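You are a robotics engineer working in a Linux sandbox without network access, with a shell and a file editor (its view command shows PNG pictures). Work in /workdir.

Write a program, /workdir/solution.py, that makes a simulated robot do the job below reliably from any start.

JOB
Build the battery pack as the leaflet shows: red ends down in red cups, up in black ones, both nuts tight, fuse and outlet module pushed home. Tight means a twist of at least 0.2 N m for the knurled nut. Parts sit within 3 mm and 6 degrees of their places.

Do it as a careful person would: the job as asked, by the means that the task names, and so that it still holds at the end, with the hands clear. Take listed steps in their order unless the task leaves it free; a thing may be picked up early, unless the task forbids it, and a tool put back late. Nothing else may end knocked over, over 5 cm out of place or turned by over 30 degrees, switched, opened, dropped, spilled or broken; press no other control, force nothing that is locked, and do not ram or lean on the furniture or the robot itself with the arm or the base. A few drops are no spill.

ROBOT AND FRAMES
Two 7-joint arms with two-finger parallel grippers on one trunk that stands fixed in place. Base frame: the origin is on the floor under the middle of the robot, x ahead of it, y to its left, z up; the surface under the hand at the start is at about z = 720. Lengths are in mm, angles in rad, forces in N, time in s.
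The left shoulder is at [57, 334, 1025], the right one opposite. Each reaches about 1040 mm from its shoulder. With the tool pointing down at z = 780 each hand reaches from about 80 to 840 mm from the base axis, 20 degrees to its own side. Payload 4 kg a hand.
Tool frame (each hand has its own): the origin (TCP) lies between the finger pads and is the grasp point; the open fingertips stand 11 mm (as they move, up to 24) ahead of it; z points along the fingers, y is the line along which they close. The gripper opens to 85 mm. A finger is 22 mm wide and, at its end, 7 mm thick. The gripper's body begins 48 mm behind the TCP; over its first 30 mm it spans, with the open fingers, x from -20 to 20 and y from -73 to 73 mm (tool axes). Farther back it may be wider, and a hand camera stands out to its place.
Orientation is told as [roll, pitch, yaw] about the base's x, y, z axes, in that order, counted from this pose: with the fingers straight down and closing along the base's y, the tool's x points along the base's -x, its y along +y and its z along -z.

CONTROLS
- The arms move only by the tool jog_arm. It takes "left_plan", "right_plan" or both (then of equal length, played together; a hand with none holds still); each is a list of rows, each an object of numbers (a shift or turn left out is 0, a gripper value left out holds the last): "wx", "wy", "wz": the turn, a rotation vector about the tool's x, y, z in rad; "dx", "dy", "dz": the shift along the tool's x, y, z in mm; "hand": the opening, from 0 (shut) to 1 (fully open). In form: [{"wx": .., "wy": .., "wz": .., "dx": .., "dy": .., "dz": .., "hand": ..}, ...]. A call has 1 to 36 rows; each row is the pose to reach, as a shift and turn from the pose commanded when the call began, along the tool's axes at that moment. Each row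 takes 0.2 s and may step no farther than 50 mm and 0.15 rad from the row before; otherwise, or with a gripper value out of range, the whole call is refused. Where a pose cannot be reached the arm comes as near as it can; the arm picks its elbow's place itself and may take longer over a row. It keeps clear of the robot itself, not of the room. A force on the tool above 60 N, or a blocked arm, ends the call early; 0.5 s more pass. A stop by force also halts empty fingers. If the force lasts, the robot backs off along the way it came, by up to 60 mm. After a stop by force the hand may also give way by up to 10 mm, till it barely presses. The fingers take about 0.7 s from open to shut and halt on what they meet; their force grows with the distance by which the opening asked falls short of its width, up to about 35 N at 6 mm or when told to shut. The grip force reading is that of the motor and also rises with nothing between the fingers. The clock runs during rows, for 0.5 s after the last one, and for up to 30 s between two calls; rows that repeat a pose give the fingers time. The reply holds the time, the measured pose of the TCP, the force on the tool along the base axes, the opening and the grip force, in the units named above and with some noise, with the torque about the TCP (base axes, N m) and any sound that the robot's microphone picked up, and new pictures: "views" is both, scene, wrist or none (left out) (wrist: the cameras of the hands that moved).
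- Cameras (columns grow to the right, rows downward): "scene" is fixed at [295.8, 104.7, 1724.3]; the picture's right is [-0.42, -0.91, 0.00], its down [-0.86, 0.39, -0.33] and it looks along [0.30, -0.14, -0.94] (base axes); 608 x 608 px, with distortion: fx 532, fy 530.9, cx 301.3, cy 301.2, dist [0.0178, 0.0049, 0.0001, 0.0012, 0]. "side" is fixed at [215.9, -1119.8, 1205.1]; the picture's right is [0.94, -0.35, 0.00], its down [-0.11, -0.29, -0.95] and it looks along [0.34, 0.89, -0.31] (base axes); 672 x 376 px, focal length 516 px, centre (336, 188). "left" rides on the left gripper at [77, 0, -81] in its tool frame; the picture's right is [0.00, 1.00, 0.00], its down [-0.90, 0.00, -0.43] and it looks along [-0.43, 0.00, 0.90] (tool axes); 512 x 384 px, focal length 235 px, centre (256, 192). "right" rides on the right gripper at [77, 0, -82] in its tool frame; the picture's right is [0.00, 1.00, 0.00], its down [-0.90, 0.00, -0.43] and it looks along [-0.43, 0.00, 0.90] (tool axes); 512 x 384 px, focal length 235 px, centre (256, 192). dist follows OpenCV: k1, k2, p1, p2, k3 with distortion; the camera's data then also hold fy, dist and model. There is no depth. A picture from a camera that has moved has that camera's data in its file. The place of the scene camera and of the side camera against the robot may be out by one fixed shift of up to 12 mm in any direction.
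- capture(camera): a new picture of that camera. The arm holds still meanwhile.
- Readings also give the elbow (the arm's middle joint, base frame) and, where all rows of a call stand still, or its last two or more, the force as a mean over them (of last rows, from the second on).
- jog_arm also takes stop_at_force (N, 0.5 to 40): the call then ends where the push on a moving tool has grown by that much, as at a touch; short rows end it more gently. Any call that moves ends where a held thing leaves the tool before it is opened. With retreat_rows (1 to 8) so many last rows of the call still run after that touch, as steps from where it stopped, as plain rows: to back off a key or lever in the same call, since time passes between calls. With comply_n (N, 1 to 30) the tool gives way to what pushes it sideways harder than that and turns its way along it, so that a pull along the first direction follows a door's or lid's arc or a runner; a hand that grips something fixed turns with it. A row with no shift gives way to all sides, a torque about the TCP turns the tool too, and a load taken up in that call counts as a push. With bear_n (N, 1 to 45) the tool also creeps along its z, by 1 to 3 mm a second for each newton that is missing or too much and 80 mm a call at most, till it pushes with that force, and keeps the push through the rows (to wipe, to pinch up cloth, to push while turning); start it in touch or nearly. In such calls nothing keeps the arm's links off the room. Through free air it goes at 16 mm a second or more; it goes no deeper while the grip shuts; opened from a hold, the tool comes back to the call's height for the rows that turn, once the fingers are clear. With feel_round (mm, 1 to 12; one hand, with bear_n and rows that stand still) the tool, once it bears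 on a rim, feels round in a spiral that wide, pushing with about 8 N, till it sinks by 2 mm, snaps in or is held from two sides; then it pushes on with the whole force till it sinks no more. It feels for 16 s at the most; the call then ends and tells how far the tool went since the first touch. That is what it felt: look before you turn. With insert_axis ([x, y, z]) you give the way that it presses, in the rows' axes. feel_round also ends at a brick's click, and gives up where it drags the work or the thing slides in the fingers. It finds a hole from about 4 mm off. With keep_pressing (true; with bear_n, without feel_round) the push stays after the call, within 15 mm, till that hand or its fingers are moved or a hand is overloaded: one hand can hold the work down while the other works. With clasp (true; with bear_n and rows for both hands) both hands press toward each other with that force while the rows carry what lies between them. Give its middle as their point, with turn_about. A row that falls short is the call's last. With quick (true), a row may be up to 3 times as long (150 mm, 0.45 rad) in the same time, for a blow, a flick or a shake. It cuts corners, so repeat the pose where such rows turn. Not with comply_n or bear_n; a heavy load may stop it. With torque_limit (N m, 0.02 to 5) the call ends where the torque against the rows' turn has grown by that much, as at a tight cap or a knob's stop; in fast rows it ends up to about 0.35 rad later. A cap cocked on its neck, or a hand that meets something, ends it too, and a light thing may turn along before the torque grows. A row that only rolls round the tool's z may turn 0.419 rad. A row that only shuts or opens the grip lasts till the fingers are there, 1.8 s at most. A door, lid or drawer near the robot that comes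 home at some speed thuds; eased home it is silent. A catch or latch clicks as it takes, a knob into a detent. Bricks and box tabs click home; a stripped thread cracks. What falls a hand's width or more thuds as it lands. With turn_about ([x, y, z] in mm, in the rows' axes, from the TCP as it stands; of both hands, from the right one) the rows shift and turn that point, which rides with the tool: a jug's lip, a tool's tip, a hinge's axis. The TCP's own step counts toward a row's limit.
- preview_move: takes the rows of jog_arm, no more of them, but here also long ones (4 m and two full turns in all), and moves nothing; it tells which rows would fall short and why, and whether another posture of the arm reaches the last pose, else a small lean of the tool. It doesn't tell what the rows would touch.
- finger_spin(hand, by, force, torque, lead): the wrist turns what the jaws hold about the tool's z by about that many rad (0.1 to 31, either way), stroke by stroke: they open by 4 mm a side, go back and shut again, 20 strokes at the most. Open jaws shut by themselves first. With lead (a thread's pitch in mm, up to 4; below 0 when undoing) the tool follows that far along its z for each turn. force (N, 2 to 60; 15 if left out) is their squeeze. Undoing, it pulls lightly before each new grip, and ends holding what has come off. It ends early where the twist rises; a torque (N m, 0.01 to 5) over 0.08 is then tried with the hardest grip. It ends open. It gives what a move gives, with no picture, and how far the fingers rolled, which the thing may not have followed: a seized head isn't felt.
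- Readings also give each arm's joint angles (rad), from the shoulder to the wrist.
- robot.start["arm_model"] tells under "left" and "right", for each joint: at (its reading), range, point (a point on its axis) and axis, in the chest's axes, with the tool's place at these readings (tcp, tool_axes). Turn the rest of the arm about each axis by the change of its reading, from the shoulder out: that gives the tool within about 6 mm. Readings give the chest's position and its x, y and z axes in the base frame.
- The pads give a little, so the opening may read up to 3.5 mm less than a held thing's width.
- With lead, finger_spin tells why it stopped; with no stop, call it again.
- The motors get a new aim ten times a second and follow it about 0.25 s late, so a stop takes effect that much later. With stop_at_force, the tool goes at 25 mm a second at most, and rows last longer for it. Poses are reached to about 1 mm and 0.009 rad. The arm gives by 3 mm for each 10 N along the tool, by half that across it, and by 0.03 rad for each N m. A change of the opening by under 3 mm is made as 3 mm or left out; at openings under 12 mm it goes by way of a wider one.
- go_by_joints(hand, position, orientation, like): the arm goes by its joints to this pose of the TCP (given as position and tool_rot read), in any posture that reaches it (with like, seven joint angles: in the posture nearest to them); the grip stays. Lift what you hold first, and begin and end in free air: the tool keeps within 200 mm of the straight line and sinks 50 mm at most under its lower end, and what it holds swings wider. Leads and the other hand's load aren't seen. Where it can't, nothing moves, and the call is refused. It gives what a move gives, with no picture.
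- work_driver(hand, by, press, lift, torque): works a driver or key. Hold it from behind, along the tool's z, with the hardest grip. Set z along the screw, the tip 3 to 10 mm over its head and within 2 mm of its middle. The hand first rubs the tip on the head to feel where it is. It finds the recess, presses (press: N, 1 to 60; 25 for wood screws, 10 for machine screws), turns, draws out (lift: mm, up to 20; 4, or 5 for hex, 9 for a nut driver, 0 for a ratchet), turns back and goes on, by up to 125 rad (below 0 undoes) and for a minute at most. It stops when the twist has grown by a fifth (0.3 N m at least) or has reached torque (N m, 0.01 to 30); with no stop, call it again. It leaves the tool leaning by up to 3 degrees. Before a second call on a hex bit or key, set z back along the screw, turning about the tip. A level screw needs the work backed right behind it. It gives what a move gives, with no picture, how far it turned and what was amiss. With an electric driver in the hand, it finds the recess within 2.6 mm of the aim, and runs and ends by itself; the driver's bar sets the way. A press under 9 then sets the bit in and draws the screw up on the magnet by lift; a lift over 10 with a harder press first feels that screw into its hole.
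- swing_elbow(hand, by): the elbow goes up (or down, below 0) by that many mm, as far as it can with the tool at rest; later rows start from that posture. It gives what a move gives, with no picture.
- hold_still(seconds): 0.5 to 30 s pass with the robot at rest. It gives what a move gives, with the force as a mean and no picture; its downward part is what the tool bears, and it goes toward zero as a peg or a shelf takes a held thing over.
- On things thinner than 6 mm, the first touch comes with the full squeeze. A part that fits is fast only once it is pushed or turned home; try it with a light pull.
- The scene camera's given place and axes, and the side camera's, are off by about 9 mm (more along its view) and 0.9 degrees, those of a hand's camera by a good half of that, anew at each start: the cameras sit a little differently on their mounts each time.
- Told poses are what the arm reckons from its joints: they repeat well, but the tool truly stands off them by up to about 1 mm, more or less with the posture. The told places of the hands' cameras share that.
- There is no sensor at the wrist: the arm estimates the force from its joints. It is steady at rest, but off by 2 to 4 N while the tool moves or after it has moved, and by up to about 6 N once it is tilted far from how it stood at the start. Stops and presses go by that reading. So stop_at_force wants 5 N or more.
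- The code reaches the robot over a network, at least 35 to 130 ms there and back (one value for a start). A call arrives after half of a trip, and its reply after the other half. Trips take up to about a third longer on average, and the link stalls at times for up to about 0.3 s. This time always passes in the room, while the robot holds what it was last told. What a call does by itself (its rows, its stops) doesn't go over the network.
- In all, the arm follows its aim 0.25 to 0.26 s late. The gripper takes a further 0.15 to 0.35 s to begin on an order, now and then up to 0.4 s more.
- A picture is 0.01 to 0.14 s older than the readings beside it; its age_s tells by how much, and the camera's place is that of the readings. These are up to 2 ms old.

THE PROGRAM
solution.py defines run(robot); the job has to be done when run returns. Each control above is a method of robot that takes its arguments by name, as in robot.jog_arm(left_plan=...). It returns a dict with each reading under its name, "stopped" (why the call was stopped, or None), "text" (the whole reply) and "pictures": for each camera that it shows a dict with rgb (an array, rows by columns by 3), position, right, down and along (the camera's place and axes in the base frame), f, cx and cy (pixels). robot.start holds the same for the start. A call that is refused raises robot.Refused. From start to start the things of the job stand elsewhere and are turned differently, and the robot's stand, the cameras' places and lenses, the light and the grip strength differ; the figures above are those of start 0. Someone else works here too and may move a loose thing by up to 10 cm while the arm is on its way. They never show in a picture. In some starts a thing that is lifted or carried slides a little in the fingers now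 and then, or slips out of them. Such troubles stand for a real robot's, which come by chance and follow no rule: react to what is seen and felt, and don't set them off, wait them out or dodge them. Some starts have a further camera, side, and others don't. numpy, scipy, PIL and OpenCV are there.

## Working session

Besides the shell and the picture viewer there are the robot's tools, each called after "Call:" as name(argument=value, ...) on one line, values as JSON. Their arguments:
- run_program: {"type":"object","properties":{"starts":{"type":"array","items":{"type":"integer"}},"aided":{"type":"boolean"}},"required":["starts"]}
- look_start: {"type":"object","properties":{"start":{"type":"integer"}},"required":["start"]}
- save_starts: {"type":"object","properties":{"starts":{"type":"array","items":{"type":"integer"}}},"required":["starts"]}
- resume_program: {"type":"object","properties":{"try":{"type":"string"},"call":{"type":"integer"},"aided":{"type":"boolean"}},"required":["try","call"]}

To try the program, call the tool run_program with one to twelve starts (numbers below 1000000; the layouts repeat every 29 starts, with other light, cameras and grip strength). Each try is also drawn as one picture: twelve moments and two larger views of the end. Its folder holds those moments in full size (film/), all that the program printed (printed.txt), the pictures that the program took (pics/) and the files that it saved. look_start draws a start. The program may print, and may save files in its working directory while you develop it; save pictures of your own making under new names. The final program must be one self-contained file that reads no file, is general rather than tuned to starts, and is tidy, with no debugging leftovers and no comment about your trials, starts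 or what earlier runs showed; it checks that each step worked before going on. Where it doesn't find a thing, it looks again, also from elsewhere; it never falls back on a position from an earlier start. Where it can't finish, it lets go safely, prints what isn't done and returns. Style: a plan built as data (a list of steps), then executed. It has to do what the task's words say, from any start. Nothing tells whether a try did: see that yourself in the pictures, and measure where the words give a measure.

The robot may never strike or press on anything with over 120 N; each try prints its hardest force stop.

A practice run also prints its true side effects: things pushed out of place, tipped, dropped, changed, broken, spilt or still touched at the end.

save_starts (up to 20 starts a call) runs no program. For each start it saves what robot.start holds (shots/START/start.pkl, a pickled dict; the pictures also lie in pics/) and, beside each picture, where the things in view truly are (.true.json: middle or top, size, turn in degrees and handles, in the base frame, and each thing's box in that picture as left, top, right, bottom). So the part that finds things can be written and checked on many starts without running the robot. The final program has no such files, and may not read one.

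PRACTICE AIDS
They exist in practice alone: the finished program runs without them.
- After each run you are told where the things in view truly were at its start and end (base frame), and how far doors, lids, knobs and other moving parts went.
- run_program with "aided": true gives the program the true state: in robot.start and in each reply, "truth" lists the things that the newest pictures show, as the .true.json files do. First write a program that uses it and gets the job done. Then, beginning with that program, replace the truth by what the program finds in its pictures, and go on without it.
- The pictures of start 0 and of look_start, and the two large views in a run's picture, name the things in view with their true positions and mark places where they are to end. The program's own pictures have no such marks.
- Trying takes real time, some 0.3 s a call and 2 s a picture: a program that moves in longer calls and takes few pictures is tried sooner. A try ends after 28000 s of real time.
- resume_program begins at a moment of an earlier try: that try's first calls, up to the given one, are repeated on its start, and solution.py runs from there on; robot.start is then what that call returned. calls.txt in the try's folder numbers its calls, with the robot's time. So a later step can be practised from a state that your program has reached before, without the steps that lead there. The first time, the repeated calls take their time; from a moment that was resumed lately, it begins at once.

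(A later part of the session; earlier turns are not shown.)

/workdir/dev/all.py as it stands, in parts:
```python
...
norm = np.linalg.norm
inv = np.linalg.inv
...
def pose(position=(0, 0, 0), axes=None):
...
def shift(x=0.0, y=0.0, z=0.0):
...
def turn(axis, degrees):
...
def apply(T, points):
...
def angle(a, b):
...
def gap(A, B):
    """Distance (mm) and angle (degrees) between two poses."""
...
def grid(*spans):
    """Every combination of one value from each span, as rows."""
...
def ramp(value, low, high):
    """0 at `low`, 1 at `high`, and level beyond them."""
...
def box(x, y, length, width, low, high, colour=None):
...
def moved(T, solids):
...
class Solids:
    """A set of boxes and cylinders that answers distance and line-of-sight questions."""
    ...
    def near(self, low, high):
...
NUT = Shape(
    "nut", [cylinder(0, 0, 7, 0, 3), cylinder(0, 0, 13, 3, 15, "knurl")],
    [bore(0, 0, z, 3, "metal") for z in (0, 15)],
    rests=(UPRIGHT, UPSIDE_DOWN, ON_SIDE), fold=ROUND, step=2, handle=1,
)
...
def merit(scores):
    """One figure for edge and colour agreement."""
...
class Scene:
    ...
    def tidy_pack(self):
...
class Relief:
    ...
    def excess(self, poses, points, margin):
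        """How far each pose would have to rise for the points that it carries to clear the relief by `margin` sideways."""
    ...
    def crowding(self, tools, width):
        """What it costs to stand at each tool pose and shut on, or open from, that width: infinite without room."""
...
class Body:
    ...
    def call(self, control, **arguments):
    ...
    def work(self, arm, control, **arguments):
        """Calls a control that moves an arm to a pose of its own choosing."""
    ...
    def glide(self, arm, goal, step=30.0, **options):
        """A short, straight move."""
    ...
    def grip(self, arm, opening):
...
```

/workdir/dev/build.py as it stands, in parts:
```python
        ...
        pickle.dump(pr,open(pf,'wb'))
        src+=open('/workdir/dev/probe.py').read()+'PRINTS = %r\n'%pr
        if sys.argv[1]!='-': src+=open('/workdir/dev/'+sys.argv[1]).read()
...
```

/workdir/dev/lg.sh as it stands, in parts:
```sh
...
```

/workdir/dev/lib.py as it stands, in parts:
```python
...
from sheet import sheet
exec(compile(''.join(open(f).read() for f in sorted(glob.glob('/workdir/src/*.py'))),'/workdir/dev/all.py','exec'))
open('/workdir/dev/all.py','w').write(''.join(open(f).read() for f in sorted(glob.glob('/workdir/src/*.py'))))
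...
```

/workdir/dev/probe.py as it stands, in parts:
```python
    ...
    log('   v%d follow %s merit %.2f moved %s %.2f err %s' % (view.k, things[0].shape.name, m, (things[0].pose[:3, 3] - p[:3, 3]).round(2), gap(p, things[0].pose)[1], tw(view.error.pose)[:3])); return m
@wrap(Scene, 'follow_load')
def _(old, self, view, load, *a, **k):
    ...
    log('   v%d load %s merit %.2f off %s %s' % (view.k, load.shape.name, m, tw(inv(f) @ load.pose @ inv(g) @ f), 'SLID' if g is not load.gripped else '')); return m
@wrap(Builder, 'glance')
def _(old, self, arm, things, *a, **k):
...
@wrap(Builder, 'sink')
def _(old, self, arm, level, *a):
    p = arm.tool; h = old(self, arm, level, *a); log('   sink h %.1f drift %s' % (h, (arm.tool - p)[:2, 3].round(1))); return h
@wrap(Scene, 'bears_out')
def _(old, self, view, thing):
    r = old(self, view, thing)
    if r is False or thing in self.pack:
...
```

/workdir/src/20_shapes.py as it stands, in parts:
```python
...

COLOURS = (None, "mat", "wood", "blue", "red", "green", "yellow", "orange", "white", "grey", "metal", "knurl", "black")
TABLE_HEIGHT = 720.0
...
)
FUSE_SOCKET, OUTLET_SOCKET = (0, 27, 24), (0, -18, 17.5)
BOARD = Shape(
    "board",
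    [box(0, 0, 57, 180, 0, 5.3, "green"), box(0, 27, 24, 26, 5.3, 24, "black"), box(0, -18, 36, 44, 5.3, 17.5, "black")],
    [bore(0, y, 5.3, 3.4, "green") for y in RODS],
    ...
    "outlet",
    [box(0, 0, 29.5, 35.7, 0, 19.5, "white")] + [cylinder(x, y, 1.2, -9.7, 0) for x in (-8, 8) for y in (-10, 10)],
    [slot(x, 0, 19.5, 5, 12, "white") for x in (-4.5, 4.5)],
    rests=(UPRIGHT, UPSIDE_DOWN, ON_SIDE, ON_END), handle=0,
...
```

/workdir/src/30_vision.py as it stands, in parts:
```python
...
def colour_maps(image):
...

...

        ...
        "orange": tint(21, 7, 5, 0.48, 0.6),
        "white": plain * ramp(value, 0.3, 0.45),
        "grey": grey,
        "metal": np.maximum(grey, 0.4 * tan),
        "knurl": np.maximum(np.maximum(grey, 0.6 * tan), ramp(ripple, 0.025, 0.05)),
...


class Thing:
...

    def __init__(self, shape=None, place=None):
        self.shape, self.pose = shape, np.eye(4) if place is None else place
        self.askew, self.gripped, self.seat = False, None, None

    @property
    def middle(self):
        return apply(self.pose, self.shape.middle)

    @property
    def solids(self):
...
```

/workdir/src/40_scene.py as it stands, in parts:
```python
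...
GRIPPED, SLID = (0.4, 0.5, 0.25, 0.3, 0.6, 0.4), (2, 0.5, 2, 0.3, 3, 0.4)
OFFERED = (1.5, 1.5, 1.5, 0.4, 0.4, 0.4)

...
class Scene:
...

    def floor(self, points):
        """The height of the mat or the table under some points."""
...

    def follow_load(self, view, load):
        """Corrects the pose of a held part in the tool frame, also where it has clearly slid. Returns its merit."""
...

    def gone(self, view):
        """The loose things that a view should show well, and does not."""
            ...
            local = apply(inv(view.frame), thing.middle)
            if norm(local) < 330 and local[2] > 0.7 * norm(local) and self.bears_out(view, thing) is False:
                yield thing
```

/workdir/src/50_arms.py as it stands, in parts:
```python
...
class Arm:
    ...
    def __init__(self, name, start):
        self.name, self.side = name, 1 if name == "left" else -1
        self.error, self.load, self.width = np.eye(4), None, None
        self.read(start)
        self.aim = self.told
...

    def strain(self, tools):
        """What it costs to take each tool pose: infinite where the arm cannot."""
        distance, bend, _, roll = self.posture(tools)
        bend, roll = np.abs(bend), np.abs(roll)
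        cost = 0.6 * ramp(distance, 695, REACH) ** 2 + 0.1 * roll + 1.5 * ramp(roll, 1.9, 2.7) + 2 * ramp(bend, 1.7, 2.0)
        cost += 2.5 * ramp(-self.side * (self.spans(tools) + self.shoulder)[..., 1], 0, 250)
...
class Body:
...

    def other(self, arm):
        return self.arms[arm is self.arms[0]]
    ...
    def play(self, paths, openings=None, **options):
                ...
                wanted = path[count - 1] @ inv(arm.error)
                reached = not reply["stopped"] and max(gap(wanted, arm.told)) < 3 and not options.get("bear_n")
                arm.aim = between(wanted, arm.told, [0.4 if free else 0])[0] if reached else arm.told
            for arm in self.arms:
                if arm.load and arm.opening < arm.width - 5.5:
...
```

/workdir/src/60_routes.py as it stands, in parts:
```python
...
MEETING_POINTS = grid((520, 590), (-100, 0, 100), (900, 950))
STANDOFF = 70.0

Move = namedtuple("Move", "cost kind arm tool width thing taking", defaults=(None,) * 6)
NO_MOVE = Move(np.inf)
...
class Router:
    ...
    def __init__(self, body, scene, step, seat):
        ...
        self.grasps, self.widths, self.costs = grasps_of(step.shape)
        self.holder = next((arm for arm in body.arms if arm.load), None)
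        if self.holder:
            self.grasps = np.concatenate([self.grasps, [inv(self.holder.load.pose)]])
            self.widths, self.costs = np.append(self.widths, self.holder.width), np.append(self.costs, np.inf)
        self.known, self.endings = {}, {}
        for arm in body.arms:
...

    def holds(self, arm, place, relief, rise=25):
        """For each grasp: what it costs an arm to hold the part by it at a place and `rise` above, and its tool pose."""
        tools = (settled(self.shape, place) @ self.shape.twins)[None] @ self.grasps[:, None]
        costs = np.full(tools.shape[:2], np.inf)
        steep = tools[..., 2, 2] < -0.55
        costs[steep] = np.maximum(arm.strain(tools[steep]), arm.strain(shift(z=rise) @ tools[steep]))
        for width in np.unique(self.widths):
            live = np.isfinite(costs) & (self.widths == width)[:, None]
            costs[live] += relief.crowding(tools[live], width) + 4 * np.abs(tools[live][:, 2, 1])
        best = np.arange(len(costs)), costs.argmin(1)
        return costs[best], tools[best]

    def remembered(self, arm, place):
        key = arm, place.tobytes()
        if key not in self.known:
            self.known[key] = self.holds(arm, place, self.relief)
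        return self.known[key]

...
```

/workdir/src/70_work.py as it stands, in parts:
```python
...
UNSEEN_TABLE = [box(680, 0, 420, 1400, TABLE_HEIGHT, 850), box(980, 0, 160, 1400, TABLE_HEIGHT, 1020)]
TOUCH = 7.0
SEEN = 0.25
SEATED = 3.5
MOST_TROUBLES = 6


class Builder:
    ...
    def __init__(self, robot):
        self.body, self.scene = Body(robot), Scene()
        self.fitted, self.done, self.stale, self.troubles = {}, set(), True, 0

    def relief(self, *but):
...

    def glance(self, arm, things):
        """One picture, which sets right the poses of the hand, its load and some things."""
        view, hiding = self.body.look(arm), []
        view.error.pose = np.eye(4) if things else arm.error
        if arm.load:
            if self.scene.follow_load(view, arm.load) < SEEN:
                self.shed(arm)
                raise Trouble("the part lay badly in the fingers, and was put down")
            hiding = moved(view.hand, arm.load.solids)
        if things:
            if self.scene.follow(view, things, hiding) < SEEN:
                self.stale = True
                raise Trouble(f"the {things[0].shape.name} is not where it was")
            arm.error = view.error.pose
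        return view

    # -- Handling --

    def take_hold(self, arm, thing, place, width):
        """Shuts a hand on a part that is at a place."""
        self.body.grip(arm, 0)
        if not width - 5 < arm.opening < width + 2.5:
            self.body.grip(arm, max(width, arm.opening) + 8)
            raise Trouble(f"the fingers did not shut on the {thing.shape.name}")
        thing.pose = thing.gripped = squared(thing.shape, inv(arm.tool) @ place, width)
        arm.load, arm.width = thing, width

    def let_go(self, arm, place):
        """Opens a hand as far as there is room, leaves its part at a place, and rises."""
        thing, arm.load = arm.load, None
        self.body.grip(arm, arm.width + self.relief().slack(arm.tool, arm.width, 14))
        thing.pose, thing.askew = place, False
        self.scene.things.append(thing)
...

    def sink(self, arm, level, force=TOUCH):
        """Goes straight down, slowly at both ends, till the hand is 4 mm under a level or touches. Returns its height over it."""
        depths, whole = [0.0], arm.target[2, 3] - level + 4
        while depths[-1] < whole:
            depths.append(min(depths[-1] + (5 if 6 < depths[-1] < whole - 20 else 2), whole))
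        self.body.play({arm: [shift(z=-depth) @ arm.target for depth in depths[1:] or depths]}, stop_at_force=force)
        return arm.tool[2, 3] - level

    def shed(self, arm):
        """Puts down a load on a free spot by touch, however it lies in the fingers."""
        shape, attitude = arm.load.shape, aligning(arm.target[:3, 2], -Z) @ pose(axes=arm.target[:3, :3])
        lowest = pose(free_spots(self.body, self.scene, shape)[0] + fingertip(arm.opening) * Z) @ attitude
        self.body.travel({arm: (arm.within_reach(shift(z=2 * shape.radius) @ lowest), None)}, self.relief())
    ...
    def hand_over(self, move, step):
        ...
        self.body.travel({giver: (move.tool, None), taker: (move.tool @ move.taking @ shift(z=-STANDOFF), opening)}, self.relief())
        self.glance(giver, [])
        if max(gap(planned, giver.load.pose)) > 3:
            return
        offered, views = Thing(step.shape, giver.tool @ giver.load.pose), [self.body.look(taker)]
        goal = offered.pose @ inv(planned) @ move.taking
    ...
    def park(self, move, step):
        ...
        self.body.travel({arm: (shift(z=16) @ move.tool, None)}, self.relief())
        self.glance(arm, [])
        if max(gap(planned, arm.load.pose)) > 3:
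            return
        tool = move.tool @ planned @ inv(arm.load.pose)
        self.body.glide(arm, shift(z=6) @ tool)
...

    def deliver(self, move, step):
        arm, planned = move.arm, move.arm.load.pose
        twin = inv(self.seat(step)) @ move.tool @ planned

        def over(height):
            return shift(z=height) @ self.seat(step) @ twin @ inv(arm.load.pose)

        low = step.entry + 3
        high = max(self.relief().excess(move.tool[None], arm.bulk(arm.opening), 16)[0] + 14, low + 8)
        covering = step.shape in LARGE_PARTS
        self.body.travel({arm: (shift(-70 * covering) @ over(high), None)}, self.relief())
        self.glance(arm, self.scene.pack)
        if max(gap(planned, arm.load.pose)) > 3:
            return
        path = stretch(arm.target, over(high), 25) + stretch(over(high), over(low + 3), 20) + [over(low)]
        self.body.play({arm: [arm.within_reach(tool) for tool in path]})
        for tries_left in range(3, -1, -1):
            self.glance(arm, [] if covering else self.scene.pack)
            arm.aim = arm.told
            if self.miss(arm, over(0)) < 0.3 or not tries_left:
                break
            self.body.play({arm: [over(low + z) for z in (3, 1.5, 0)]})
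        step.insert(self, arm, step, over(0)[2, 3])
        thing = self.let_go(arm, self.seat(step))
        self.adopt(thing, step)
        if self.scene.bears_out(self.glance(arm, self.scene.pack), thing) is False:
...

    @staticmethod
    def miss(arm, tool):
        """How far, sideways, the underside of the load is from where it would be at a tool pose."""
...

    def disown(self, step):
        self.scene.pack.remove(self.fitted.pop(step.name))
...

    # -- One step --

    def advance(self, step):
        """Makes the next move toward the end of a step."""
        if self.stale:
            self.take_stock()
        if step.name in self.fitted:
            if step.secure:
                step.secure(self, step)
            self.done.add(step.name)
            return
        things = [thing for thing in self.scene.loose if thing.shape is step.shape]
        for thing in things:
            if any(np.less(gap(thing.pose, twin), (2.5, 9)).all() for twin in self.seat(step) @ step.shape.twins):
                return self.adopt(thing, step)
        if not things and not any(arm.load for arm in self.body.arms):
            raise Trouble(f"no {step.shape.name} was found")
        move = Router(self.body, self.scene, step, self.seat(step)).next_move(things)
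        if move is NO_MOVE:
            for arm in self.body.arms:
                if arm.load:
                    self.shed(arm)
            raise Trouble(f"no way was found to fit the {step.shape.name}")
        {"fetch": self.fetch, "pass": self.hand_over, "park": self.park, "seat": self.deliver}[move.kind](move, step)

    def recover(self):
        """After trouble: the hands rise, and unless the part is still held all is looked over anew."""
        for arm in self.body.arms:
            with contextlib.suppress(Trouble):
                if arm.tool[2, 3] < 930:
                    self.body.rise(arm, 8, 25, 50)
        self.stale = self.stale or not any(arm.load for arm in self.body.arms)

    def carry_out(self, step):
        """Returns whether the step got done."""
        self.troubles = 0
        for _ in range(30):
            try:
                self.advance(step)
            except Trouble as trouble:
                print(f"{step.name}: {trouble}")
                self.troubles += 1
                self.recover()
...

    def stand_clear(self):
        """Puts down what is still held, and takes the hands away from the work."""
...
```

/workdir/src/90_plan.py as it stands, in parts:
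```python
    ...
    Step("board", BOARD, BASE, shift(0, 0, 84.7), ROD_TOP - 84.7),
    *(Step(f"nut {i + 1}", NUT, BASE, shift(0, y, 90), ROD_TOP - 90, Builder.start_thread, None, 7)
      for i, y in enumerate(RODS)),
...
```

```bash
cd /workdir; grep -h "bears" runs/010_start*/log.txt | sed 's/  */ /g; s/\[ /[/g; s/ \]/]/g' | awk '{ $1=""; $2=""; print}' | sed 's/ link/_link/; s/share//; s/\[[0-9]*\. .*//' | sort | awk '{a[$1]=a[$1] " " substr($2,1,1) $3 $4 "," $5} END {for (k in a) print k, a[k]}'; dev/lg.sh 010_start13 "STEP red link" "STEP black link" 150 | tail -22; dev/lg.sh 010_start0 "STEP outlet" "END" 150 | grep "MOVE\|STOCK\|!!"
```

```text
black_link  T0.99[0.68,0.82] T0.99[0.76,0.86] T0.99[0.78,0.87] T0.99[0.92,0.97]
red_link  T0.99[0.66,0.83] T0.99[0.7,0.98] T0.99[0.82,0.98] T1.00[0.09,0.76]
nut  T1.00[0.28,0.87] T1.00[0.65,0.49]
cell  T0.49[0.57,0.78] T0.68[0.64,0.73] T0.77[0.48,0.79] T0.83[0.53,0.6] T0.84[0.54,0.33] T0.85[0.56,0.52] T0.85[0.61,0.77] T0.90[0.67,0.79] T0.90[0.69,0.84] T0.91[0.53,0.77] T0.91[0.64,0.88] T0.92[0.6,0.76] T0.94[0.63,0.88] T0.94[0.63,0.89] T0.97[0.52,0.63] T0.99[0.66,0.92]
board  T0.94[0.78,0.85] T0.94[0.79,0.88] T0.96[0.52,0.85] T0.96[0.76,0.84]
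in  r1(right,hand): r1(right,hand): r1(right,hand): r1(right,hand):
holder  T0.90[0.69,0.72] T0.93[0.72,0.7] T0.94[0.72,0.79] T0.94[0.73,0.79]
blue_link  T0.97[0.92,0.96] T1.00[0.77,0.93] T1.00[0.81,0.98] T1.00[0.93,0.94]
outlet  T1.00[0.65,0.33] T1.00[0.67,0.55]
fuse  F0.76[0.07,0.04] F1.00[0.11,0.19] T0.82[0.62,0.89] T1.00[0.74,0.4]
sleeve  T0.56[0.78,0.72] T0.56[0.86,1.] T0.62[0.74,0.66] T0.69[0.77,0.57] T0.71[0.69,0.59] T0.76[0.75,0.57] T0.76[0.84,0.84] T0.78[0.85,0.67]
 v175 load red link merit 0.86 off [0.04 -0.02 -0.06 0.03 -0.02 -0.09] 
 v175 follow base merit 0.48 moved [0.12 -0.05 0. ] 0.04 err [0.14 -0. -0.09]
 miss 0.85 [-0.05 -0.64 17.39 -0.14 -0.17 0.28]
 #498 t605.9 R [720.5 42.3 851.9] r3 e[-0.5 0.9 -0. ]/0.41 F[-0.3 0.5 0.4] o56.1
 v176 load red link merit 0.89 off [0.03 -0.03 -0.08 0.03 0.01 -0.09] 
 v176 follow base merit 0.51 moved [-0.38 0.61 0. ] 0.01 err [0.29 0.01 -0.22]
 miss 0.43 [0.01 0.36 17.19 -0.11 0.36 -0.17]
 #500 t607.5 R [721.3 41.3 851.9] r3 e[0.8 -0.6 0.2]/0.47 F[-0.8 0.2 0.5] o56.1
 v177 load red link merit 0.88 off [0.03 -0.02 -0.09 0.03 0. -0.1 ] 
 v177 follow base merit 0.48 moved [-0.02 -0.61 0. ] 0.13 err [0.22 0. -0.14]
 miss 0.94 [0.77 -0.14 17.1 0.39 -0.13 -0.26]
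 #502 t609.0 R [720.2 42.1 851.7] r3 e[-0.3 0.7 -0.1]/0.30 F[-0.7 1. 0.3] o56.1
 v178 load red link merit 0.89 off [0.03 -0.04 -0.08 0.03 0. -0.08] 
 v178 follow base merit 0.49 moved [0.02 0.09 0. ] 0.00 err [0.19 0. -0.13]
 miss 0.75 [-0.49 0.54 16.86 -0.18 -0.12 0.21]
 #504 t612.2 sf7.0 R [720.5 41.8 835.4] r11 e[0.3 -0.3 4.6]/0.31 F[-2.2 0.3 7. ] o56.1
 sink h 0.6 drift [0.3 -0.3]
 #505 t613.9 R [720.5 41.6 835.4] r1 e[0. -0.2 0. ]/0.00 F[-0.5 1.4 1. ] o70.4
 #506 t615.1 R [720.2 42.4 872.8] r3 e[-0.3 0.6 -4.6]/0.60 F[-0.6 1. -0.2] o70.4
 v179 follow base merit 0.39 moved [-0.07 -0.13 0. ] 0.07 err [-0.33 0. 0.23]
 v179 bears red link True share 1.00 [0.09 0.76] [720. 50. 812.]
STEP black link t615 call 507
 MOVE fetch right cost 0.9 [557.3 -392. 767.1] z [0.06 0.04 -1. ] y [0.53 -0.85 0. ] 29.5 0.2s
 MOVE seat right cost 0.5 [719.3 -58.7 860.3] z [0. 0.06 -1. ] y [1. -0. 0.] None 0.0s
!! outlet module: the part lay badly in the fingers, and was put down
STOCK missing [] nut[563 -143 740] nut[550 -70 740] outl[621 -23 747]
 MOVE fetch right cost 2.7 [621.1 -23.6 773.1] z [0. 0.03 -1. ] y [1. -0. 0.] 29.5 0.3s
 MOVE park right cost 3.8 [519. -19.7 773.3] z [0.03 0.01 -1. ] y [0.38 -0.92 0. ] None 2.3s
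 MOVE fetch right cost 0.8 [518.8 -19.7 767.1] z [0.06 0.03 -1. ] y [0.38 -0.92 0. ] 29.5 0.3s
 MOVE park right cost 3.8 [518.9 -19.7 766.4] z [0.07 0.03 -1. ] y [0.38 -0.92 -0. ] None 1.9s
 MOVE fetch right cost 0.8 [519.3 -20.3 767.1] z [0.06 0.03 -1. ] y [0.38 -0.93 0. ] 29.5 0.4s
 MOVE park right cost 3.8 [518.8 -19.8 766.4] z [0.07 0.03 -1. ] y [0.38 -0.92 -0. ] None 2.5s
 MOVE fetch right cost 0.8 [517.8 -19. 767.1] z [0.06 0.03 -1. ] y [0.38 -0.92 0. ] 29.5 0.3s
 MOVE park right cost 3.8 [519. -19.7 766.7] z [0.06 0.03 -1. ] y [0.38 -0.92 0. ] None 2.0s
 MOVE fetch right cost 0.8 [519.1 -20.2 767.1] z [0.06 0.03 -1. ] y [0.37 -0.93 0. ] 29.5 0.3s
 MOVE park right cost 3.8 [519.6 -19.4 766.9] z [0.07 0.03 -1. ] y [0.38 -0.92 -0. ] None 2.0s
 MOVE fetch right cost 0.8 [519.6 -19.8 767.1] z [0.06 0.03 -1. ] y [0.38 -0.93 0. ] 29.5 0.4s
 MOVE seat right cost 0.6 [720.3 -58.9 859.8] z [0. 0.07 -1. ] y [1. -0. 0.] None 0.0s
!! outlet module: the part lay badly in the fingers, and was put down
STOCK missing [] nut[563 -143 740] nut[550 -70 740] outl[621 -21 747]
 MOVE fetch right cost 2.9 [621.2 -23.6 774.5] z [0. 0.1 -0.99] y [1. -0. 0.] 29.5 0.3s
 MOVE seat right cost 0.5 [720.5 -60.2 866.6] z [0. 0.1 -0.99] y [1. -0. 0.] None 0.0s
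```

```bash
cd /workdir && python - <<'E'
import re
def sub(f,a,b,n=1):
    p='/workdir/src/'+f; s=open(p).read(); assert s.count(a)>=1,(f,a); assert n!=1 or s.count(a)==1,(f,a,s.count(a)); open(p,'w').write(s.replace(a,b))
def between(f,a,b,new):
    p='/workdir/src/'+f; s=open(p).read(); i=s.index(a); j=s.index(b,i); open(p,'w').write(s[:i]+new+s[j:])
open('/workdir/dev/ed.py','w').write('''def sub(f,a,b,n=1):
    p=f if f.startswith('/') else '/workdir/src/'+f; s=open(p).read(); assert s.count(a)>=1,(f,a); assert n!=1 or s.count(a)==1,(f,a,s.count(a)); open(p,'w').write(s.replace(a,b))
def span(f,a,b,new):
    p=f if f.startswith('/') else '/workdir/src/'+f; s=open(p).read(); i=s.index(a); j=s.index(b,i) if b else len(s); open(p,'w').write(s[:i]+new+s[j:])
''')
sub('20_shapes.py','"white", "grey", "metal"','"white", "ivory", "grey", "metal"')
sub('20_shapes.py','[box(0, 0, 29.5, 35.7, 0, 19.5, "white")]','[box(0, 0, 29.5, 35.7, 0, 19.7, "ivory")]')
sub('20_shapes.py','slot(x, 0, 19.5, 5, 12, "white")','slot(x, 0, 19.7, 5, 12, "ivory")')
sub('20_shapes.py','(0, -18, 17.5)','(0, -18, 18)')
sub('20_shapes.py','36, 44, 5.3, 17.5','36, 44, 5.3, 17.8')
sub('30_vision.py','''        "white": plain * ramp(value, 0.3, 0.45),
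''','''        "white": plain * ramp(value, 0.3, 0.45),
        "ivory": np.maximum(plain * ramp(value, 0.2, 0.4), 0.7 * tan * ramp(value, 0.7, 0.55)),
''')
sub('30_vision.py','''        self.askew, self.gripped, self.seat = False, None, None
''','''        self.askew, self.gripped, self.seat = False, None, None
''')
between('40_scene.py','    def follow_load(','    def gone(','''    def fit_load(self, views, load):
        """Fits a held part to the view of its own hand, and to any from the other hand.

        Returns a merit and a pose in the tool frame for each of two cases: it lies as it was gripped, or it has slid.
        """
        hand, opening, outside = views[0].hand, views[0].opening, views[1:]
        frame, gripped = hand @ shift(z=fingertip(opening) - 8), hand @ load.gripped
        others = Solids(self.solids() + moved(hand, gripper(opening)[:11] if outside else []))

        def traces(guess):
            for view in views:
                trace = Trace(view, guess, others)
                if len(trace.rows) >= 8:
                    yield trace

        def settle(start, spread):
            guess = Thing(load.shape, start)
            errors = [Freedom([view.error], np.eye(4), ARM_TO_ARM) for view in outside]
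            adjust(list(traces(guess)), [Freedom([guess], frame, spread)] + errors, [2 + len(outside), 1.5, 1.5])
            score = sum(merit(trace.agreement()) for trace in traces(guess)) / len(views)
            for view in outside:
                view.error.pose = np.eye(4)
            return score, inv(hand) @ guess.pose

        spans = either_way(10, 1), [0], either_way(12, 1), [0], either_way(20, 2), [0]
        slides, trials, slid = grid(*spans) / [8, 1, 12, 1, 12, 1], motions(frame, *spans), []
        ratings = sum(trace.rate(trials) for trace in traces(Thing(load.shape, gripped))) * (1 - 0.1 * norm(slides, axis=1))
        for _ in range(3 * len(views)):
            i = ratings.argmax()
            ratings[norm(slides - slides[i], axis=1) < 0.3] = 0
            score, place = settle(trials[i] @ gripped, SLID)
            slid.append((score - 0.05 * norm(slides[i]), place))
        return settle(gripped, GRIPPED), max(slid, key=lambda case: case[0])

    def bears_out(self, view, thing, exactly):
        """Whether a view shows a thing where it is thought to be, exactly or roughly; None where it cannot tell."""
        trace = Trace(view, thing, Solids(self.solids(thing)))
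        if trace.share < 0.4 or len(trace.rows) < 15:
            return None
        edges, colours = trace.agreement()
        return bool(edges > 0.27 if exactly else merit((edges, colours)) > 0.12 or colours > 0.6)

''')
sub('40_scene.py','self.bears_out(view, thing) is False','self.bears_out(view, thing, False) is False')
sub('40_scene.py','OFFERED = (1.5, 1.5, 1.5, 0.4, 0.4, 0.4)','OFFERED, ARM_TO_ARM = (1.5, 1.5, 1.5, 0.4, 0.4, 0.4), (0.8, 0.8, 0.8, 0.1, 0.1, 0.1)')

sub('50_arms.py','''    def strain(self, tools):
        """What it costs to take each tool pose: infinite where the arm cannot."""
        distance, bend, _, roll = self.posture(tools)
        bend, roll = np.abs(bend), np.abs(roll)
''','''    def strain(self, tools, reserve=0):
        """What it costs to take each tool pose: infinite where the arm cannot, or not with some mm in reserve."""
        distance, bend, _, roll = self.posture(tools)
        distance, bend, roll = distance + reserve, np.abs(bend) + reserve / 200, np.abs(roll) + reserve / 200
''')
sub('50_arms.py','''                reached = not reply["stopped"] and max(gap(wanted, arm.told)) < 3 and not options.get("bear_n")
                arm.aim = between(wanted, arm.told, [0.4 if free else 0])[0] if reached else arm.told
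''','''                astray = reply["stopped"] or "bear_n" in options or free and max(gap(wanted, arm.told)) > 3
                arm.aim = arm.told if astray else between(wanted, arm.told, [0.4 * free])[0]
''')
sub('50_arms.py','''        self.error, self.load, self.width = np.eye(4), None, None
''','''        self.error, self.load, self.width, self.checks = np.eye(4), None, None, 0
''')
sub('60_routes.py','''        self.holder = next((arm for arm in body.arms if arm.load), None)
        if self.holder:
            self.grasps = np.concatenate([self.grasps, [inv(self.holder.load.pose)]])
            self.widths, self.costs = np.append(self.widths, self.holder.width), np.append(self.costs, np.inf)
''','''        self.holder = body.holder
        if self.holder:
            self.grasps = np.concatenate([self.grasps, [inv(self.holder.load.pose)]])
            self.widths, self.costs = np.append(self.widths, self.holder.width), np.append(self.costs, np.inf)
''')
between('60_routes.py','    def holds(','    def remembered','''    def holds(self, arm, place, relief, rise=25):
        """For each grasp: what it costs an arm to hold the part by it at a place and `rise` above, and its tool pose.

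        Grasps that are still to be made have to leave some reach and room to spare.
        """
        tools = (settled(self.shape, place) @ self.shape.twins)[None] @ self.grasps[:, None]
        costs = np.full(tools.shape[:2], np.inf)
        steep, made = tools[..., 2, 2] < -0.5, np.broadcast_to(np.isinf(self.costs)[:, None], costs.shape)
        costs[steep] = np.maximum(*(arm.strain(shift(z=z) @ tools[steep], RESERVE * ~made[steep]) for z in (0, rise)))
        for width in np.unique(self.widths):
            live = np.isfinite(costs) & (self.widths == width)[:, None]
            eased = tools[live] + np.multiply.outer(made[live], shift(z=1.5) - np.eye(4))
            costs[live] += relief.crowding(eased, width) + 4 * np.abs(eased[:, 2, 1])
        best = np.arange(len(costs)), costs.argmin(1)
        return costs[best], tools[best]

''')
sub('60_routes.py','STANDOFF = 70.0\n','STANDOFF = 70.0\nRESERVE = 5.0\n')
sub('50_arms.py','''    def other(self, arm):''','''    @property
    def holder(self):
        return next((arm for arm in self.arms if arm.load), None)

    def other(self, arm):''')

between('70_work.py','    def glance(','    # -- Handling --','''    def glance(self, arm, things):
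        """One picture, which sets right the poses of the hand, its load and some things."""
        view, hiding = self.body.look(arm), []
        view.error.pose = np.eye(4) if things else arm.error
        if arm.load:
            (score, arm.load.pose), (slid_score, _) = self.scene.fit_load([view], arm.load)
            if slid_score > score + 0.1 + 0.12 * arm.checks or score < SEEN and not arm.checks:
                raise Trouble(f"the {arm.load.shape.name} may have slid in the fingers")
            hiding = moved(view.hand, arm.load.solids)
        if things:
            if self.scene.follow(view, things, hiding) < SEEN:
                self.stale = True
                raise Trouble(f"the {things[0].shape.name} is not where it was")
            arm.error = view.error.pose
        return view

    def examine(self, arm):
        """Shows a load to the other hand's camera, to learn how it lies in the fingers."""
        other, load = self.body.other(arm), arm.load
        arm.error = other.error = np.eye(4)
        shown, attitude = shift(620, arm.side * 20, 960) @ facing(arm.side * 30, 0), facing(arm.side * 75, 72)
        eye = apply(shown, load.middle) - apply(attitude, other.told_mount[:3, 3] + (170 + load.shape.radius / 2) * Z)
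        self.body.travel({arm: (shown, None), other: (pose(eye) @ attitude, FULL_OPENING)}, self.relief())
        (score, place), slid = self.scene.fit_load([self.body.look(arm), self.body.look(other)], load)
        if slid[0] > score + 0.04:
            score, place = slid
        load.pose = load.gripped = place
        arm.checks += 1
        if score < SEEN or arm.checks > MOST_CHECKS:
            self.shed(arm)

''')
sub('70_work.py','        arm.load, arm.width = thing, width\n','        arm.load, arm.width, arm.checks = thing, width, 0\n')
between('70_work.py','    def sink(','    def shed(','''    def sink(self, arm, level, force=TOUCH):
        """Goes straight down till the hand pushes with a force, or would at a level. Returns its height over that."""
        depths, whole = [0.0], arm.target[2, 3] - level + force * GIVE
        while depths[-1] < whole:
            depths.append(min(depths[-1] + (5 if 6 < depths[-1] < whole - 22 and force == TOUCH else 2), whole))
        self.body.play({arm: [shift(z=-depth) @ arm.target for depth in depths[1:] or depths]}, stop_at_force=force)
        height = arm.tool[2, 3] - level
        if gap(arm.aim, arm.told)[0] > 3:
            self.body.play({arm: [shift(z=-1) @ arm.tool]})
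        return height

''')
sub('70_work.py','''        self.glance(giver, [])
        if max(gap(planned, giver.load.pose)) > 3:
            return
''','''        self.glance(giver, [])
''')
sub('70_work.py','''        self.glance(arm, [])
        if max(gap(planned, arm.load.pose)) > 3:
            return
''','''        self.glance(arm, [])
''')
between('70_work.py','    def deliver(','    @staticmethod\n    def miss','''    def deliver(self, move, step):
        arm = move.arm
        twin = inv(self.seat(step)) @ move.tool @ arm.load.pose

        def over(height):
            return shift(z=height) @ self.seat(step) @ twin @ inv(arm.load.pose)

        low = step.entry + 3
        high = max(self.relief().excess(move.tool[None], arm.bulk(arm.opening), 16)[0] + 14, low + 8)
        covering = step.shape in LARGE_PARTS
        self.body.travel({arm: (shift(-70 * covering) @ over(high), None)}, self.relief())
        self.glance(arm, self.scene.pack)
        path = stretch(arm.target, over(high), 25) + stretch(over(high), over(low + 3), 20) + [over(low)]
        self.body.play({arm: [arm.within_reach(tool) for tool in path]})
        for tries_left in (2, 1, 0):
            self.glance(arm, [] if covering else self.scene.pack)
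            arm.aim = arm.told
            if self.miss(arm, over(0)) < 0.5 or not tries_left:
                break
            self.body.play({arm: stretch(arm.target, over(low + 3), 20) + [over(low + 1.5), over(low)]})
        step.insert(self, arm, step, over(0)[2, 3])
        self.adopt(self.let_go(arm, self.seat(step)), step)
        self.confirm(arm, step)

''')
between('70_work.py','    def disown(','    # -- One step --','''    def confirm(self, arm, step):
        """Looks whether a step's part is in its seat; if not, it counts as loose again."""
        if self.scene.bears_out(self.glance(arm, self.scene.pack), self.fitted[step.name], True) is False:
            self.scene.pack.remove(self.fitted.pop(step.name))
            raise Trouble(f"the {step.shape.name} is not seen in its place")

    # -- Ways to bring a part home; `level` is the height of the hand when the part is there --

    def feel_round(self, arm, level):
        """Feels for the hole with a part that bears on a rim, and lowers it. Returns its height over its seat."""
        self.body.play({arm: [arm.target]}, bear_n=8, feel_round=3, insert_axis=(-arm.tool[2, :3]).tolist())
        return self.sink(arm, level)

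    def slide_home(self, arm, step, level):
        if self.sink(arm, level) > SEATED and self.feel_round(arm, level) > SEATED:
            raise Trouble(f"the {step.shape.name} does not go down")

    def plug_in(self, arm, step, level):
        if self.sink(arm, level) < PLUG_GRIP and self.sink(arm, level, PUSH) < SEATED:
            return
        if self.feel_round(arm, level) > PLUG_GRIP or self.sink(arm, level, PUSH) > SEATED:
            raise Trouble(f"the {step.shape.name} does not go in")

    # -- Ways to make a part fast once it is in --

    def hover(self, step, height, opening):
        """Brings the hand that reaches it best over a step's part, pointing at a spot on that part's axis.

        Returns the arm, and its pose with the fingertips at that spot.
        """
        def pointing(attitude):
            tips = apply(self.fitted[step.name].pose, height * Z)
            return pose(tips, attitude[:3, :3]) @ shift(z=-fingertip(opening))

        options = []
        for arm, heading in itertools.product(self.body.arms, range(0, 360, 30)):
            tool = pointing(arm.within_reach(shift(z=3) @ pointing(facing(heading, 0))))
            cost = arm.strain(tool) + angle(tool[:3, 2], -Z) / 2 + gap(arm.tool, tool)[0] / 1000
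            options.append((cost + self.relief().crowding(shift(z=3)[None] @ tool, opening)[0].clip(0, 9), arm, tool))
        _, arm, tool = min(options, key=lambda option: option[0])
        self.body.travel({arm: (shift(z=24) @ tool, opening)}, self.relief())
        self.glance(arm, self.scene.pack)
        self.body.play({arm: [arm.within_reach(shift(z=z) @ pointing(tool)) for z in (20, 16, 13)]})
        return arm, pointing(tool)

    def press_home(self, step):
        arm, tool = self.hover(step, step.shape.high[2], 0)
        self.sink(arm, tool[2, 3])
        height = self.sink(arm, tool[2, 3], PUSH + 8)
        self.body.rise(arm, 6, 20, 42)
        self.confirm(arm, step)
        if height > SEATED:
            raise Trouble(f"the {step.shape.name} stands proud")

    def tighten(self, step):
        pass

''')
between('70_work.py','    def advance(','    def stand_clear','''    def advance(self, step):
        """Makes the next move toward the end of a step."""
        if self.doubtful and self.body.holder:
            self.examine(self.body.holder)
        self.doubtful = False
        if self.stale:
            self.take_stock()
        if step.name in self.fitted:
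            if step.secure:
                step.secure(self, step)
            self.done.add(step.name)
            return
        things = [thing for thing in self.scene.loose if thing.shape is step.shape]
        for thing in things:
            if any(np.less(gap(thing.pose, twin), (2.5, 9)).all() for twin in self.seat(step) @ step.shape.twins):
                return self.adopt(thing, step)
        if not things and not self.body.holder:
            raise Trouble(f"no {step.shape.name} was found")
        strays = [thing for thing in things if self.scene.over_pack(thing)]
        move = Router(self.body, self.scene, step, self.seat(step)).next_move(strays or things)
        if move is NO_MOVE:
            if self.body.holder:
                self.shed(self.body.holder)
            raise Trouble(f"no way was found to fit the {step.shape.name}")
        {"fetch": self.fetch, "pass": self.hand_over, "park": self.park, "seat": self.deliver}[move.kind](move, step)

    def recover(self):
        """After trouble the hands rise; a part that is still held is to be examined, else all is looked over anew."""
        for arm in self.body.arms:
            with contextlib.suppress(Trouble):
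                if arm.tool[2, 3] < 930:
                    self.body.rise(arm, 8, 25, 50)
        self.doubtful, self.stale = True, self.stale or not self.body.holder

    def carry_out(self, step):
        """Returns whether the step got done."""
        self.troubles = 0
        for _ in range(MOST_MOVES):
            try:
                self.advance(step)
            except Trouble as trouble:
                print(f"{step.name}: {trouble}")
                self.troubles += 1
                self.recover()
            if step.name in self.done or self.troubles == MOST_TROUBLES:
                break
        return step.name in self.done

''')
sub('70_work.py','''TOUCH = 7.0
SEEN = 0.25
SEATED = 3.5
MOST_TROUBLES = 6
''','''TOUCH, PUSH = 7.0, 22.0
GIVE = 0.8
SEEN = 0.25
SEATED, PLUG_GRIP = 4.0, 11.5
THREAD = 5.5
MOST_MOVES, MOST_TROUBLES, MOST_CHECKS = 40, 9, 3
''')
sub('70_work.py','''        self.fitted, self.done, self.stale, self.troubles = {}, set(), True, 0
''','''        self.fitted, self.done, self.troubles = {}, set(), 0
        self.stale, self.doubtful = True, False
''')
sub('40_scene.py','''    def floor(self, points):''','''    def over_pack(self, thing):
        """Whether a thing lies on the pack, or leans over its base."""
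        hull = apply(inv(self.pack[0].pose) @ thing.pose, thing.shape.hull)
        return (np.abs(hull[:, :2]) < BASE.high[:2] - 3).all(1).any()

    def floor(self, points):''')
sub('90_plan.py','shift(0, y, 90), ROD_TOP - 90, Builder.start_thread, None, 7)','shift(0, y, 90 + THREAD), ROD_TOP - 90 - THREAD, secure=Builder.tighten, most_lean=7)')

P='/workdir/dev/probe.py'
s=open(P).read()
i=s.index("@wrap(Scene, 'follow_load')"); j=s.index("@wrap(Builder, 'glance')")
s=s[:i]+'''@wrap(Scene, 'fit_load')
def _(old, self, views, load):
    g = load.gripped; near, far = old(self, views, load); f = shift(z=fingertip(views[0].opening) - 8); off = lambda p: tw(inv(f) @ p @ inv(g) @ f)[[0, 1, 2, 4]]
    log('   v%d %s %s merit %.2f off %s' % (views[0].k, 'EXAM' if views[1:] else 'load', load.shape.name, near[0], off(near[1])), 'far %.2f %s' % (far[0], off(far[1])) if far[0] > near[0] + .03 or views[1:] else '')
    if views[1:]:
        t = Thing(load.shape, views[0].hand @ (far if far[0] > near[0] + .04 else near)[1])
        for v in views: overlay(v, [Trace(v, t, Solids(moved(views[0].hand, gripper(views[0].opening)[:11])))], '%d exam' % v.k)
    return near, far
'''+s[j:]
s=s.replace("def _(old, self, view, thing):\n    r = old(self, view, thing)","def _(old, self, view, thing, exactly):\n    r = old(self, view, thing, exactly)")
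s=s.replace("def _(old, self, arm, level, *a):\n    p = arm.tool; h = old(self, arm, level, *a)","def _(old, self, arm, level, *a):\n    p = arm.tool; h = old(self, arm, level, *a)")
open(P,'w').write(s)
E
sed -n 1,92p dev/fake.py
```

```text
"""python fake.py layout [event ...]: runs solution.py against a kinematic stand-in."""
import sys,os,pickle,time
os.makedirs('/tmp/fake%s'%sys.argv[1],exist_ok=True); os.chdir('/tmp/fake%s'%sys.argv[1]); os.system('rm -f *')
exec(compile(open('/workdir/solution.py').read(),'/workdir/solution.py','exec'))
SHP={s.name:s for s in PARTS}
RGB={None:(.6,.6,.62),'mat':(.43,.58,.69),'wood':(.62,.48,.36),'blue':(.15,.25,.75),'red':(.8,.15,.13),'green':(.2,.5,.25),'yellow':(.85,.72,.2),'orange':(.9,.4,.1),'white':(.9,.9,.9),'grey':(.7,.7,.7),'metal':(.72,.72,.74),'knurl':(.6,.6,.6),'black':(.12,.12,.13)}
def render(frame,solids,spots):
    u,v=np.meshgrid(np.arange(512)-255.5,np.arange(384)-191.5); D=np.dstack([u/235,v/235,0*u+1])@frame[:3,:3].T; o=frame[:3,3]
    depth=np.where(D[...,2]<0,(720-o[2])/np.minimum(D[...,2],-1e-6),1e5); img=np.zeros((384,512,3))+RGB['wood']
    for s in solids:
        L=apply(inv(frame),solid_hull(s._replace(round=False),1000))
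        if (L[:,2]<1).all(): continue
        if (L[:,2]<1).any(): lo,hi=(0,0),(512,384)
        else: px=L[:,:2]/L[:,2:]*235+[256,192]; lo=np.clip(px.min(0)-1,0,[512,384]).astype(int); hi=np.clip(px.max(0)+2,0,[512,384]).astype(int)
        sl=slice(lo[1],hi[1]),slice(lo[0],hi[0]); d=D[sl]@s.frame[:3,:3]
        if not d.size: continue
        d[np.abs(d)<1e-9]=1e-9; p=apply(inv(s.frame),o); a,b=(-s.half-p)/d,(s.half-p)/d; en=np.minimum(a,b); ax=en.argmax(2); t0,t1=en.max(2),np.maximum(a,b).min(2)
        n=-np.sign(d)*np.eye(3)[ax]
        if s.round:
            q=(d[...,:2]**2).sum(2); m=-(d[...,:2]@p[:2])/q; sp=m*m-(p[:2]@p[:2]-s.half[0]**2)/q; sp=np.sign(sp)*np.sqrt(np.abs(sp))
            side=m-sp>t0; t0=np.maximum(t0,m-sp); t1=np.minimum(t1,m+sp); n=np.where(side[...,None],(p+d*t0[...,None])*[1,1,0]/s.half[0],n)
        hit=(t0<t1)&(t0>0)&(t0<depth[sl]); depth[sl][hit]=t0[hit]; img[sl][hit]=np.outer(0.72+0.28*(n[hit]@s.frame[:3,:3].T@unit([.3,.2,1])),RGB[s.colour])
    W=o+D*depth[...,None]
    for c,r in spots:
        m=(np.abs(W[...,0]-c[0])<r)&(np.abs(W[...,1]-c[1])<r); m[m]=norm(W[m]-c,axis=1)<r; img[m]*=0.45
    return (np.clip(cv2.GaussianBlur(img,(0,0),0.6)+np.random.randn(384,512,3)*0.008,0,1)*255).astype(np.uint8)
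class Fake:
    class Refused(Exception): pass
    def __init__(s,layout,events):
        s.start=pickle.load(open(f'/workdir/shots/{layout}/start.pkl','rb')); s.A={n:Arm(n,s.start) for n in('left','right')}; s.t=0; s.events=events; s.picks=0; s.n=0
        for a in s.A.values(): a.loadp=None; a.true=a.told_mount@twist([2,-1,2,.003,-.004,.002])
        m,fx,th=pickle.load(open(f'/workdir/dev/S{layout}.pkl','rb')); s.mat=m; s.things=[Thing(SHP[n],p) for n,p,_ in th]
        f=fx[len(MAT.solids)].frame; s.fixed=moved(m,MAT.solids)+moved(f@shift(-10,0,-6),LEAFLET.solids); s.steps=list(PLAN)
    def one(s,shape): return next(t for t in s.things if t.shape is shape)
    def reply(s,stopped=None,text=''):
        r=dict(clock=s.t,stopped=stopped,text=text)
        for n,a in s.A.items():
            q=np.array(a.joint_angles(a.told)); out=unit(a.spans(a.told))
            r.update({n+'_position':a.told[:3,3].tolist(),n+'_tool_rot':Rotation.from_matrix((a.told@DOWN)[:3,:3]).as_euler('xyz').tolist(),n+'_opening':a.opening,n+'_force':[0,0,0],n+'_mean force':[0,0,0],n+'_finger_force':0,n+'_joint angles':q,n+'_elbow':a.shoulder+out*300+Z*200})
        return r
    def capture(s,camera):
        a=s.A[camera]; so=s.fixed+[x for t in s.things for x in t.solids]
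        for b in s.A.values(): so+=moved(b.told,[x._replace(colour='black') for x in gripper(b.opening)[:9 if b is a else 14]])
        spots=[(apply(t.pose,rows[:,:3].mean(0)),norm(rows[0,:3]-rows[:,:3].mean(0))) for t in s.things+[Thing(MAT,s.mat)] for rows,_ in t.shape.edges[sum(len(solid_edges(x)) for x in t.shape.solids):]]
        F=a.told@a.told_mount; return dict(stopped=None,text='',pictures={camera:dict(rgb=render(a.told@a.true,so,spots),position=F[:3,3],right=F[:3,0],down=F[:3,1],along=F[:3,2],f=235.,cx=256.,cy=192.)})
    def preview_move(s,**k): return dict(text='every row is in reach',stopped=None)
    def support(s,t):
        z=apply(t.pose,t.shape.hull)[:,2].min(); on=(np.abs(apply(inv(s.mat),t.middle)[:2])<[170,400]).all(); drop=z-720-12*on
        for st in s.steps:
            if st.shape is t.shape and st.host is not t.shape:
                d=t.middle-apply(s.one(st.host).pose@st.offset,t.shape.middle)
                if norm(d[:2])<4 and d[2]>-6: return d[2]-(st.entry if norm(d[:2])>1.2 and d[2]>st.entry-1 or st.shape is NUT and d[2]>st.entry-1 else 0)
        return drop
    def set_hand(s,a,w):
        if a.load and w>a.width: t,a.load=a.load,None; t.pose=t.pose if any(b.load is t for b in s.A.values()) else shift(z=-s.support(t))@t.pose
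        if not a.load and w<a.opening:
            for t in s.things:
                L=apply(inv(a.told)@t.pose,t.shape.hull); m=(np.abs(L[:,0])<11)&(np.abs(L[:,1])<a.opening/2+.5)&(L[:,2]<fingertip(np.ptp(L[:,1]) if np.ptp(L[:,1])<80 else 40))&(L[:,2]>-20)
                if m.sum()>3 and np.ptp(L[m,1])>max(w,4) and t.shape is not BASE:
                    a.loadp=squared(t.shape,inv(a.told)@t.pose,20); L=apply(a.loadp,t.shape.hull); a.load=t; a.width=np.ptp(L[m,1]); s.picks+=1; a.since=0
        a.opening=a.width-1.5 if a.load else max(w,0.5)
    def jog_arm(s,stop_at_force=None,bear_n=None,**k):
        stopped=None; s.t+=.55; s.n+=1
        for n,a in s.A.items():
            rows=k.get(n+'_plan'); 
            if not rows: continue
            assert len(rows)<=36; A=a.aim; prev=np.zeros(6); s.t+=.2*len(rows)/len([x for x in k if x.endswith('plan')])
            for row in rows:
                v=np.array([row.get(x,0) for x in('dx','dy','dz','wx','wy','wz')],float); f=3 if k.get('quick') else 1
                if norm((v-prev)[:3])>50*f or norm((v-prev)[3:])>.15*f: raise s.Refused('row too long %s'%(v-prev))
                prev=v; a.aim=a.told=A@twist(v)
                if norm(a.spans(a.told))>736: builtins.print('FAKE: out of reach',norm(a.spans(a.told)))
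                if a.load:
                    a.load.pose=a.told@a.loadp; d=s.support(a.load); a.since+=1
                    if stop_at_force and d<0: a.aim=a.told=shift(z=-d)@a.told; a.load.pose=a.told@a.loadp; stopped='touch'; break
                    if a.since==6 and 'slide%d'%s.picks in s.events: a.loadp=about([0,0,15],turn(Y,6))@shift(1,0,4)@a.loadp; builtins.print('FAKE: slide')
                    if a.since==6 and 'drop%d'%s.picks in s.events:
                        t=a.load; a.load=None; a.opening=.5; t.pose=t.shape.resting(t.shape.rests[-1],640,s.mat[1,3]-70,33,732); stopped='left the tool'; builtins.print('FAKE: drop'); break
                if 'hand' in row: s.set_hand(a,row['hand']*85)
            if bear_n and a.load: d=s.support(a.load); a.aim=a.told=shift(z=-d)@a.told; a.load.pose=a.told@a.loadp
        for e in s.events:
            if e.startswith('move') and int(e.split(':')[1])==s.n: t=s.one(SHP[e.split(':')[2]]); t.pose=shift(*eval(e.split(':')[3]))@t.pose; builtins.print('FAKE: moved')
        return s.reply(stopped)
    def finger_spin(s,hand,by,force=15,torque=None,lead=0):
        a=s.A[hand]; s.set_hand(a,0); t=a.load; left=t.pose[2,3]-s.one(BASE).pose[2,3]-90; d=min(by/6.283*1.0,left)
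        t.pose=shift(z=-d)@t.pose; a.load=None; a.opening=34; a.aim=a.told=a.told@shift(z=by/6.283*lead if d<left else d); s.t+=30
        r=s.reply('the twist reached the torque' if d==left else None); return r
    def swing_elbow(s,**k): return s.reply()
    def hold_still(s,**k): return s.reply()
import builtins
F=Fake(int(sys.argv[1]),sys.argv[2:]); t0=time.time(); run(F)
builtins.print('real %.0f'%(time.time()-t0),[ (st.name,round(min(norm(t.middle-apply(F.one(st.host).pose@st.offset,t.shape.middle)) for t in F.things if t.shape is st.shape),1)) for st in PLAN])
```

```bash
cd /workdir && cat > dev/x3.py <<'E'
def nut_z(b, arm, step):
    v = b.glance(arm, b.scene.pack); t = b.fitted[step.name]; g = Thing(NUT, t.pose); tr = Trace(v, g, Solids(b.scene.solids(t)))
    zs = np.arange(-9, 5, .25); sc = tr.rate(np.array([shift(z=z) for z in zs])); g.pose = shift(z=zs[sc.argmax()]) @ g.pose
    log('   v%d NUTZ %.2f' % (v.k, THREAD + zs[sc.argmax()]), sc.max(), Trace(v, g, None).agreement(), 'base', tw(b.scene.pack[0].pose)); overlay(v, [Trace(v, g, None)], 'nut')
def tq(arm, r): log('      torque', r[arm.name + '_ft_torque'], 'grip', r[arm.name + '_finger_force'], 'rot', r[arm.name + '_tool_rot'])
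def tighten(self, step):
    arm, tool = self.hover(step, 3.5, 38); log('   lean %.1f' % angle(tool[:3, 2], -Z)); nut_z(self, arm, step)
    self.body.play({arm: [shift(z=z) @ tool for z in (9, 5, 2, 0)]}, stop_at_force=10)
    for by in (12, 31, 31):
        r = self.body.work(arm, "finger_spin", by=by, force=15, torque=0.3, lead=1.0); tq(arm, r); log('      TEXT', r['text'][:200].replace('\n', ' | '))
        z = arm.target; self.body.rise(arm, 5, 14); nut_z(self, arm, step); self.body.glide(arm, z, 5)
        if r['stopped']: break
    self.body.grip(arm, 0); z = arm.target
    r = self.body.play({arm: [z @ turn(Z, 1.5 * i) for i in range(1, 25)]}, torque_limit=0.24); tq(arm, r); log('      turned', tw(inv(z) @ arm.tool))
    tq(arm, self.body.call('hold_still', seconds=0.5))
    self.body.grip(arm, 38); tq(arm, self.body.call('hold_still', seconds=0.5)); self.body.rise(arm, 5, 14); nut_z(self, arm, step)
    t = self.fitted[step.name]; t.seat = shift(z=-THREAD) @ t.seat; self.scene.tidy_pack(); self.body.rise(arm, 28)
    self.confirm(arm, step)
@wrap(Builder, 'fetch')
def _(old, self, move, step):
    old(self, move, step); self.doubtful = P.get('ex') != step.name and step.name != 'nut 2'; P['ex'] = step.name
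def experiment(s, robot):
    only('nut', 'fuse', 'outlet')
    PLAN[:] = [st._replace(secure=tighten) if st.shape is NUT else st for st in PLAN]
    _run(robot)
E
python dev/build.py - && python dev/fake.py 0 slide3 slide14 2>&1 | tail -8 | cut -c1-700; grep -c . /tmp/fake0/log.txt; grep "EXAM\|far" /tmp/fake0/log.txt
```

```text
                                                                                      ~~~~~~^^^^^^^^^^^^^^^^^^^^^^^^
  File "/workdir/dev/fake.py", line 22, in render
    hit=(t0<t1)&(t0>0)&(t0<depth[sl]); depth[sl][hit]=t0[hit]; img[sl][hit]=np.outer(0.72+0.28*(n[hit]@s.frame[:3,:3].T@unit([.3,.2,1])),RGB[s.colour])
                                                                                                                                         ~~~^^^^^^^^^^
KeyError: 'ivory'

END t1 calls 4
real 1 [('cell 1, red end up', np.float64(62.5)), ('cell 2, red end up', np.float64(98.0)), ('cell 5, red end up', np.float64(88.6)), ('cell 6, red end up', np.float64(116.4)), ('cell 3, red end down', np.float64(71.8)), ('cell 4, red end down', np.float64(104.1)), ('cell 7, red end down', np.float64(109.6)), ('cell 8, red end down', np.float64(133.1)), ('sleeve 1', np.float64(194.2)), ('sleeve 2', np.float64(338.7)), ('holder', np.float64(221.5)), ('red link', np.float64(333.4)), ('black link', np.float64(357.0)), ('blue link', np.float64(462.8)), ('board', np.float64(275.7)), ('nut 1', np.float64(222.8)), ('nut 2', np.float64(185.1)), ('fuse', np.float64(145.9)), ('outlet module', np.float
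61
```

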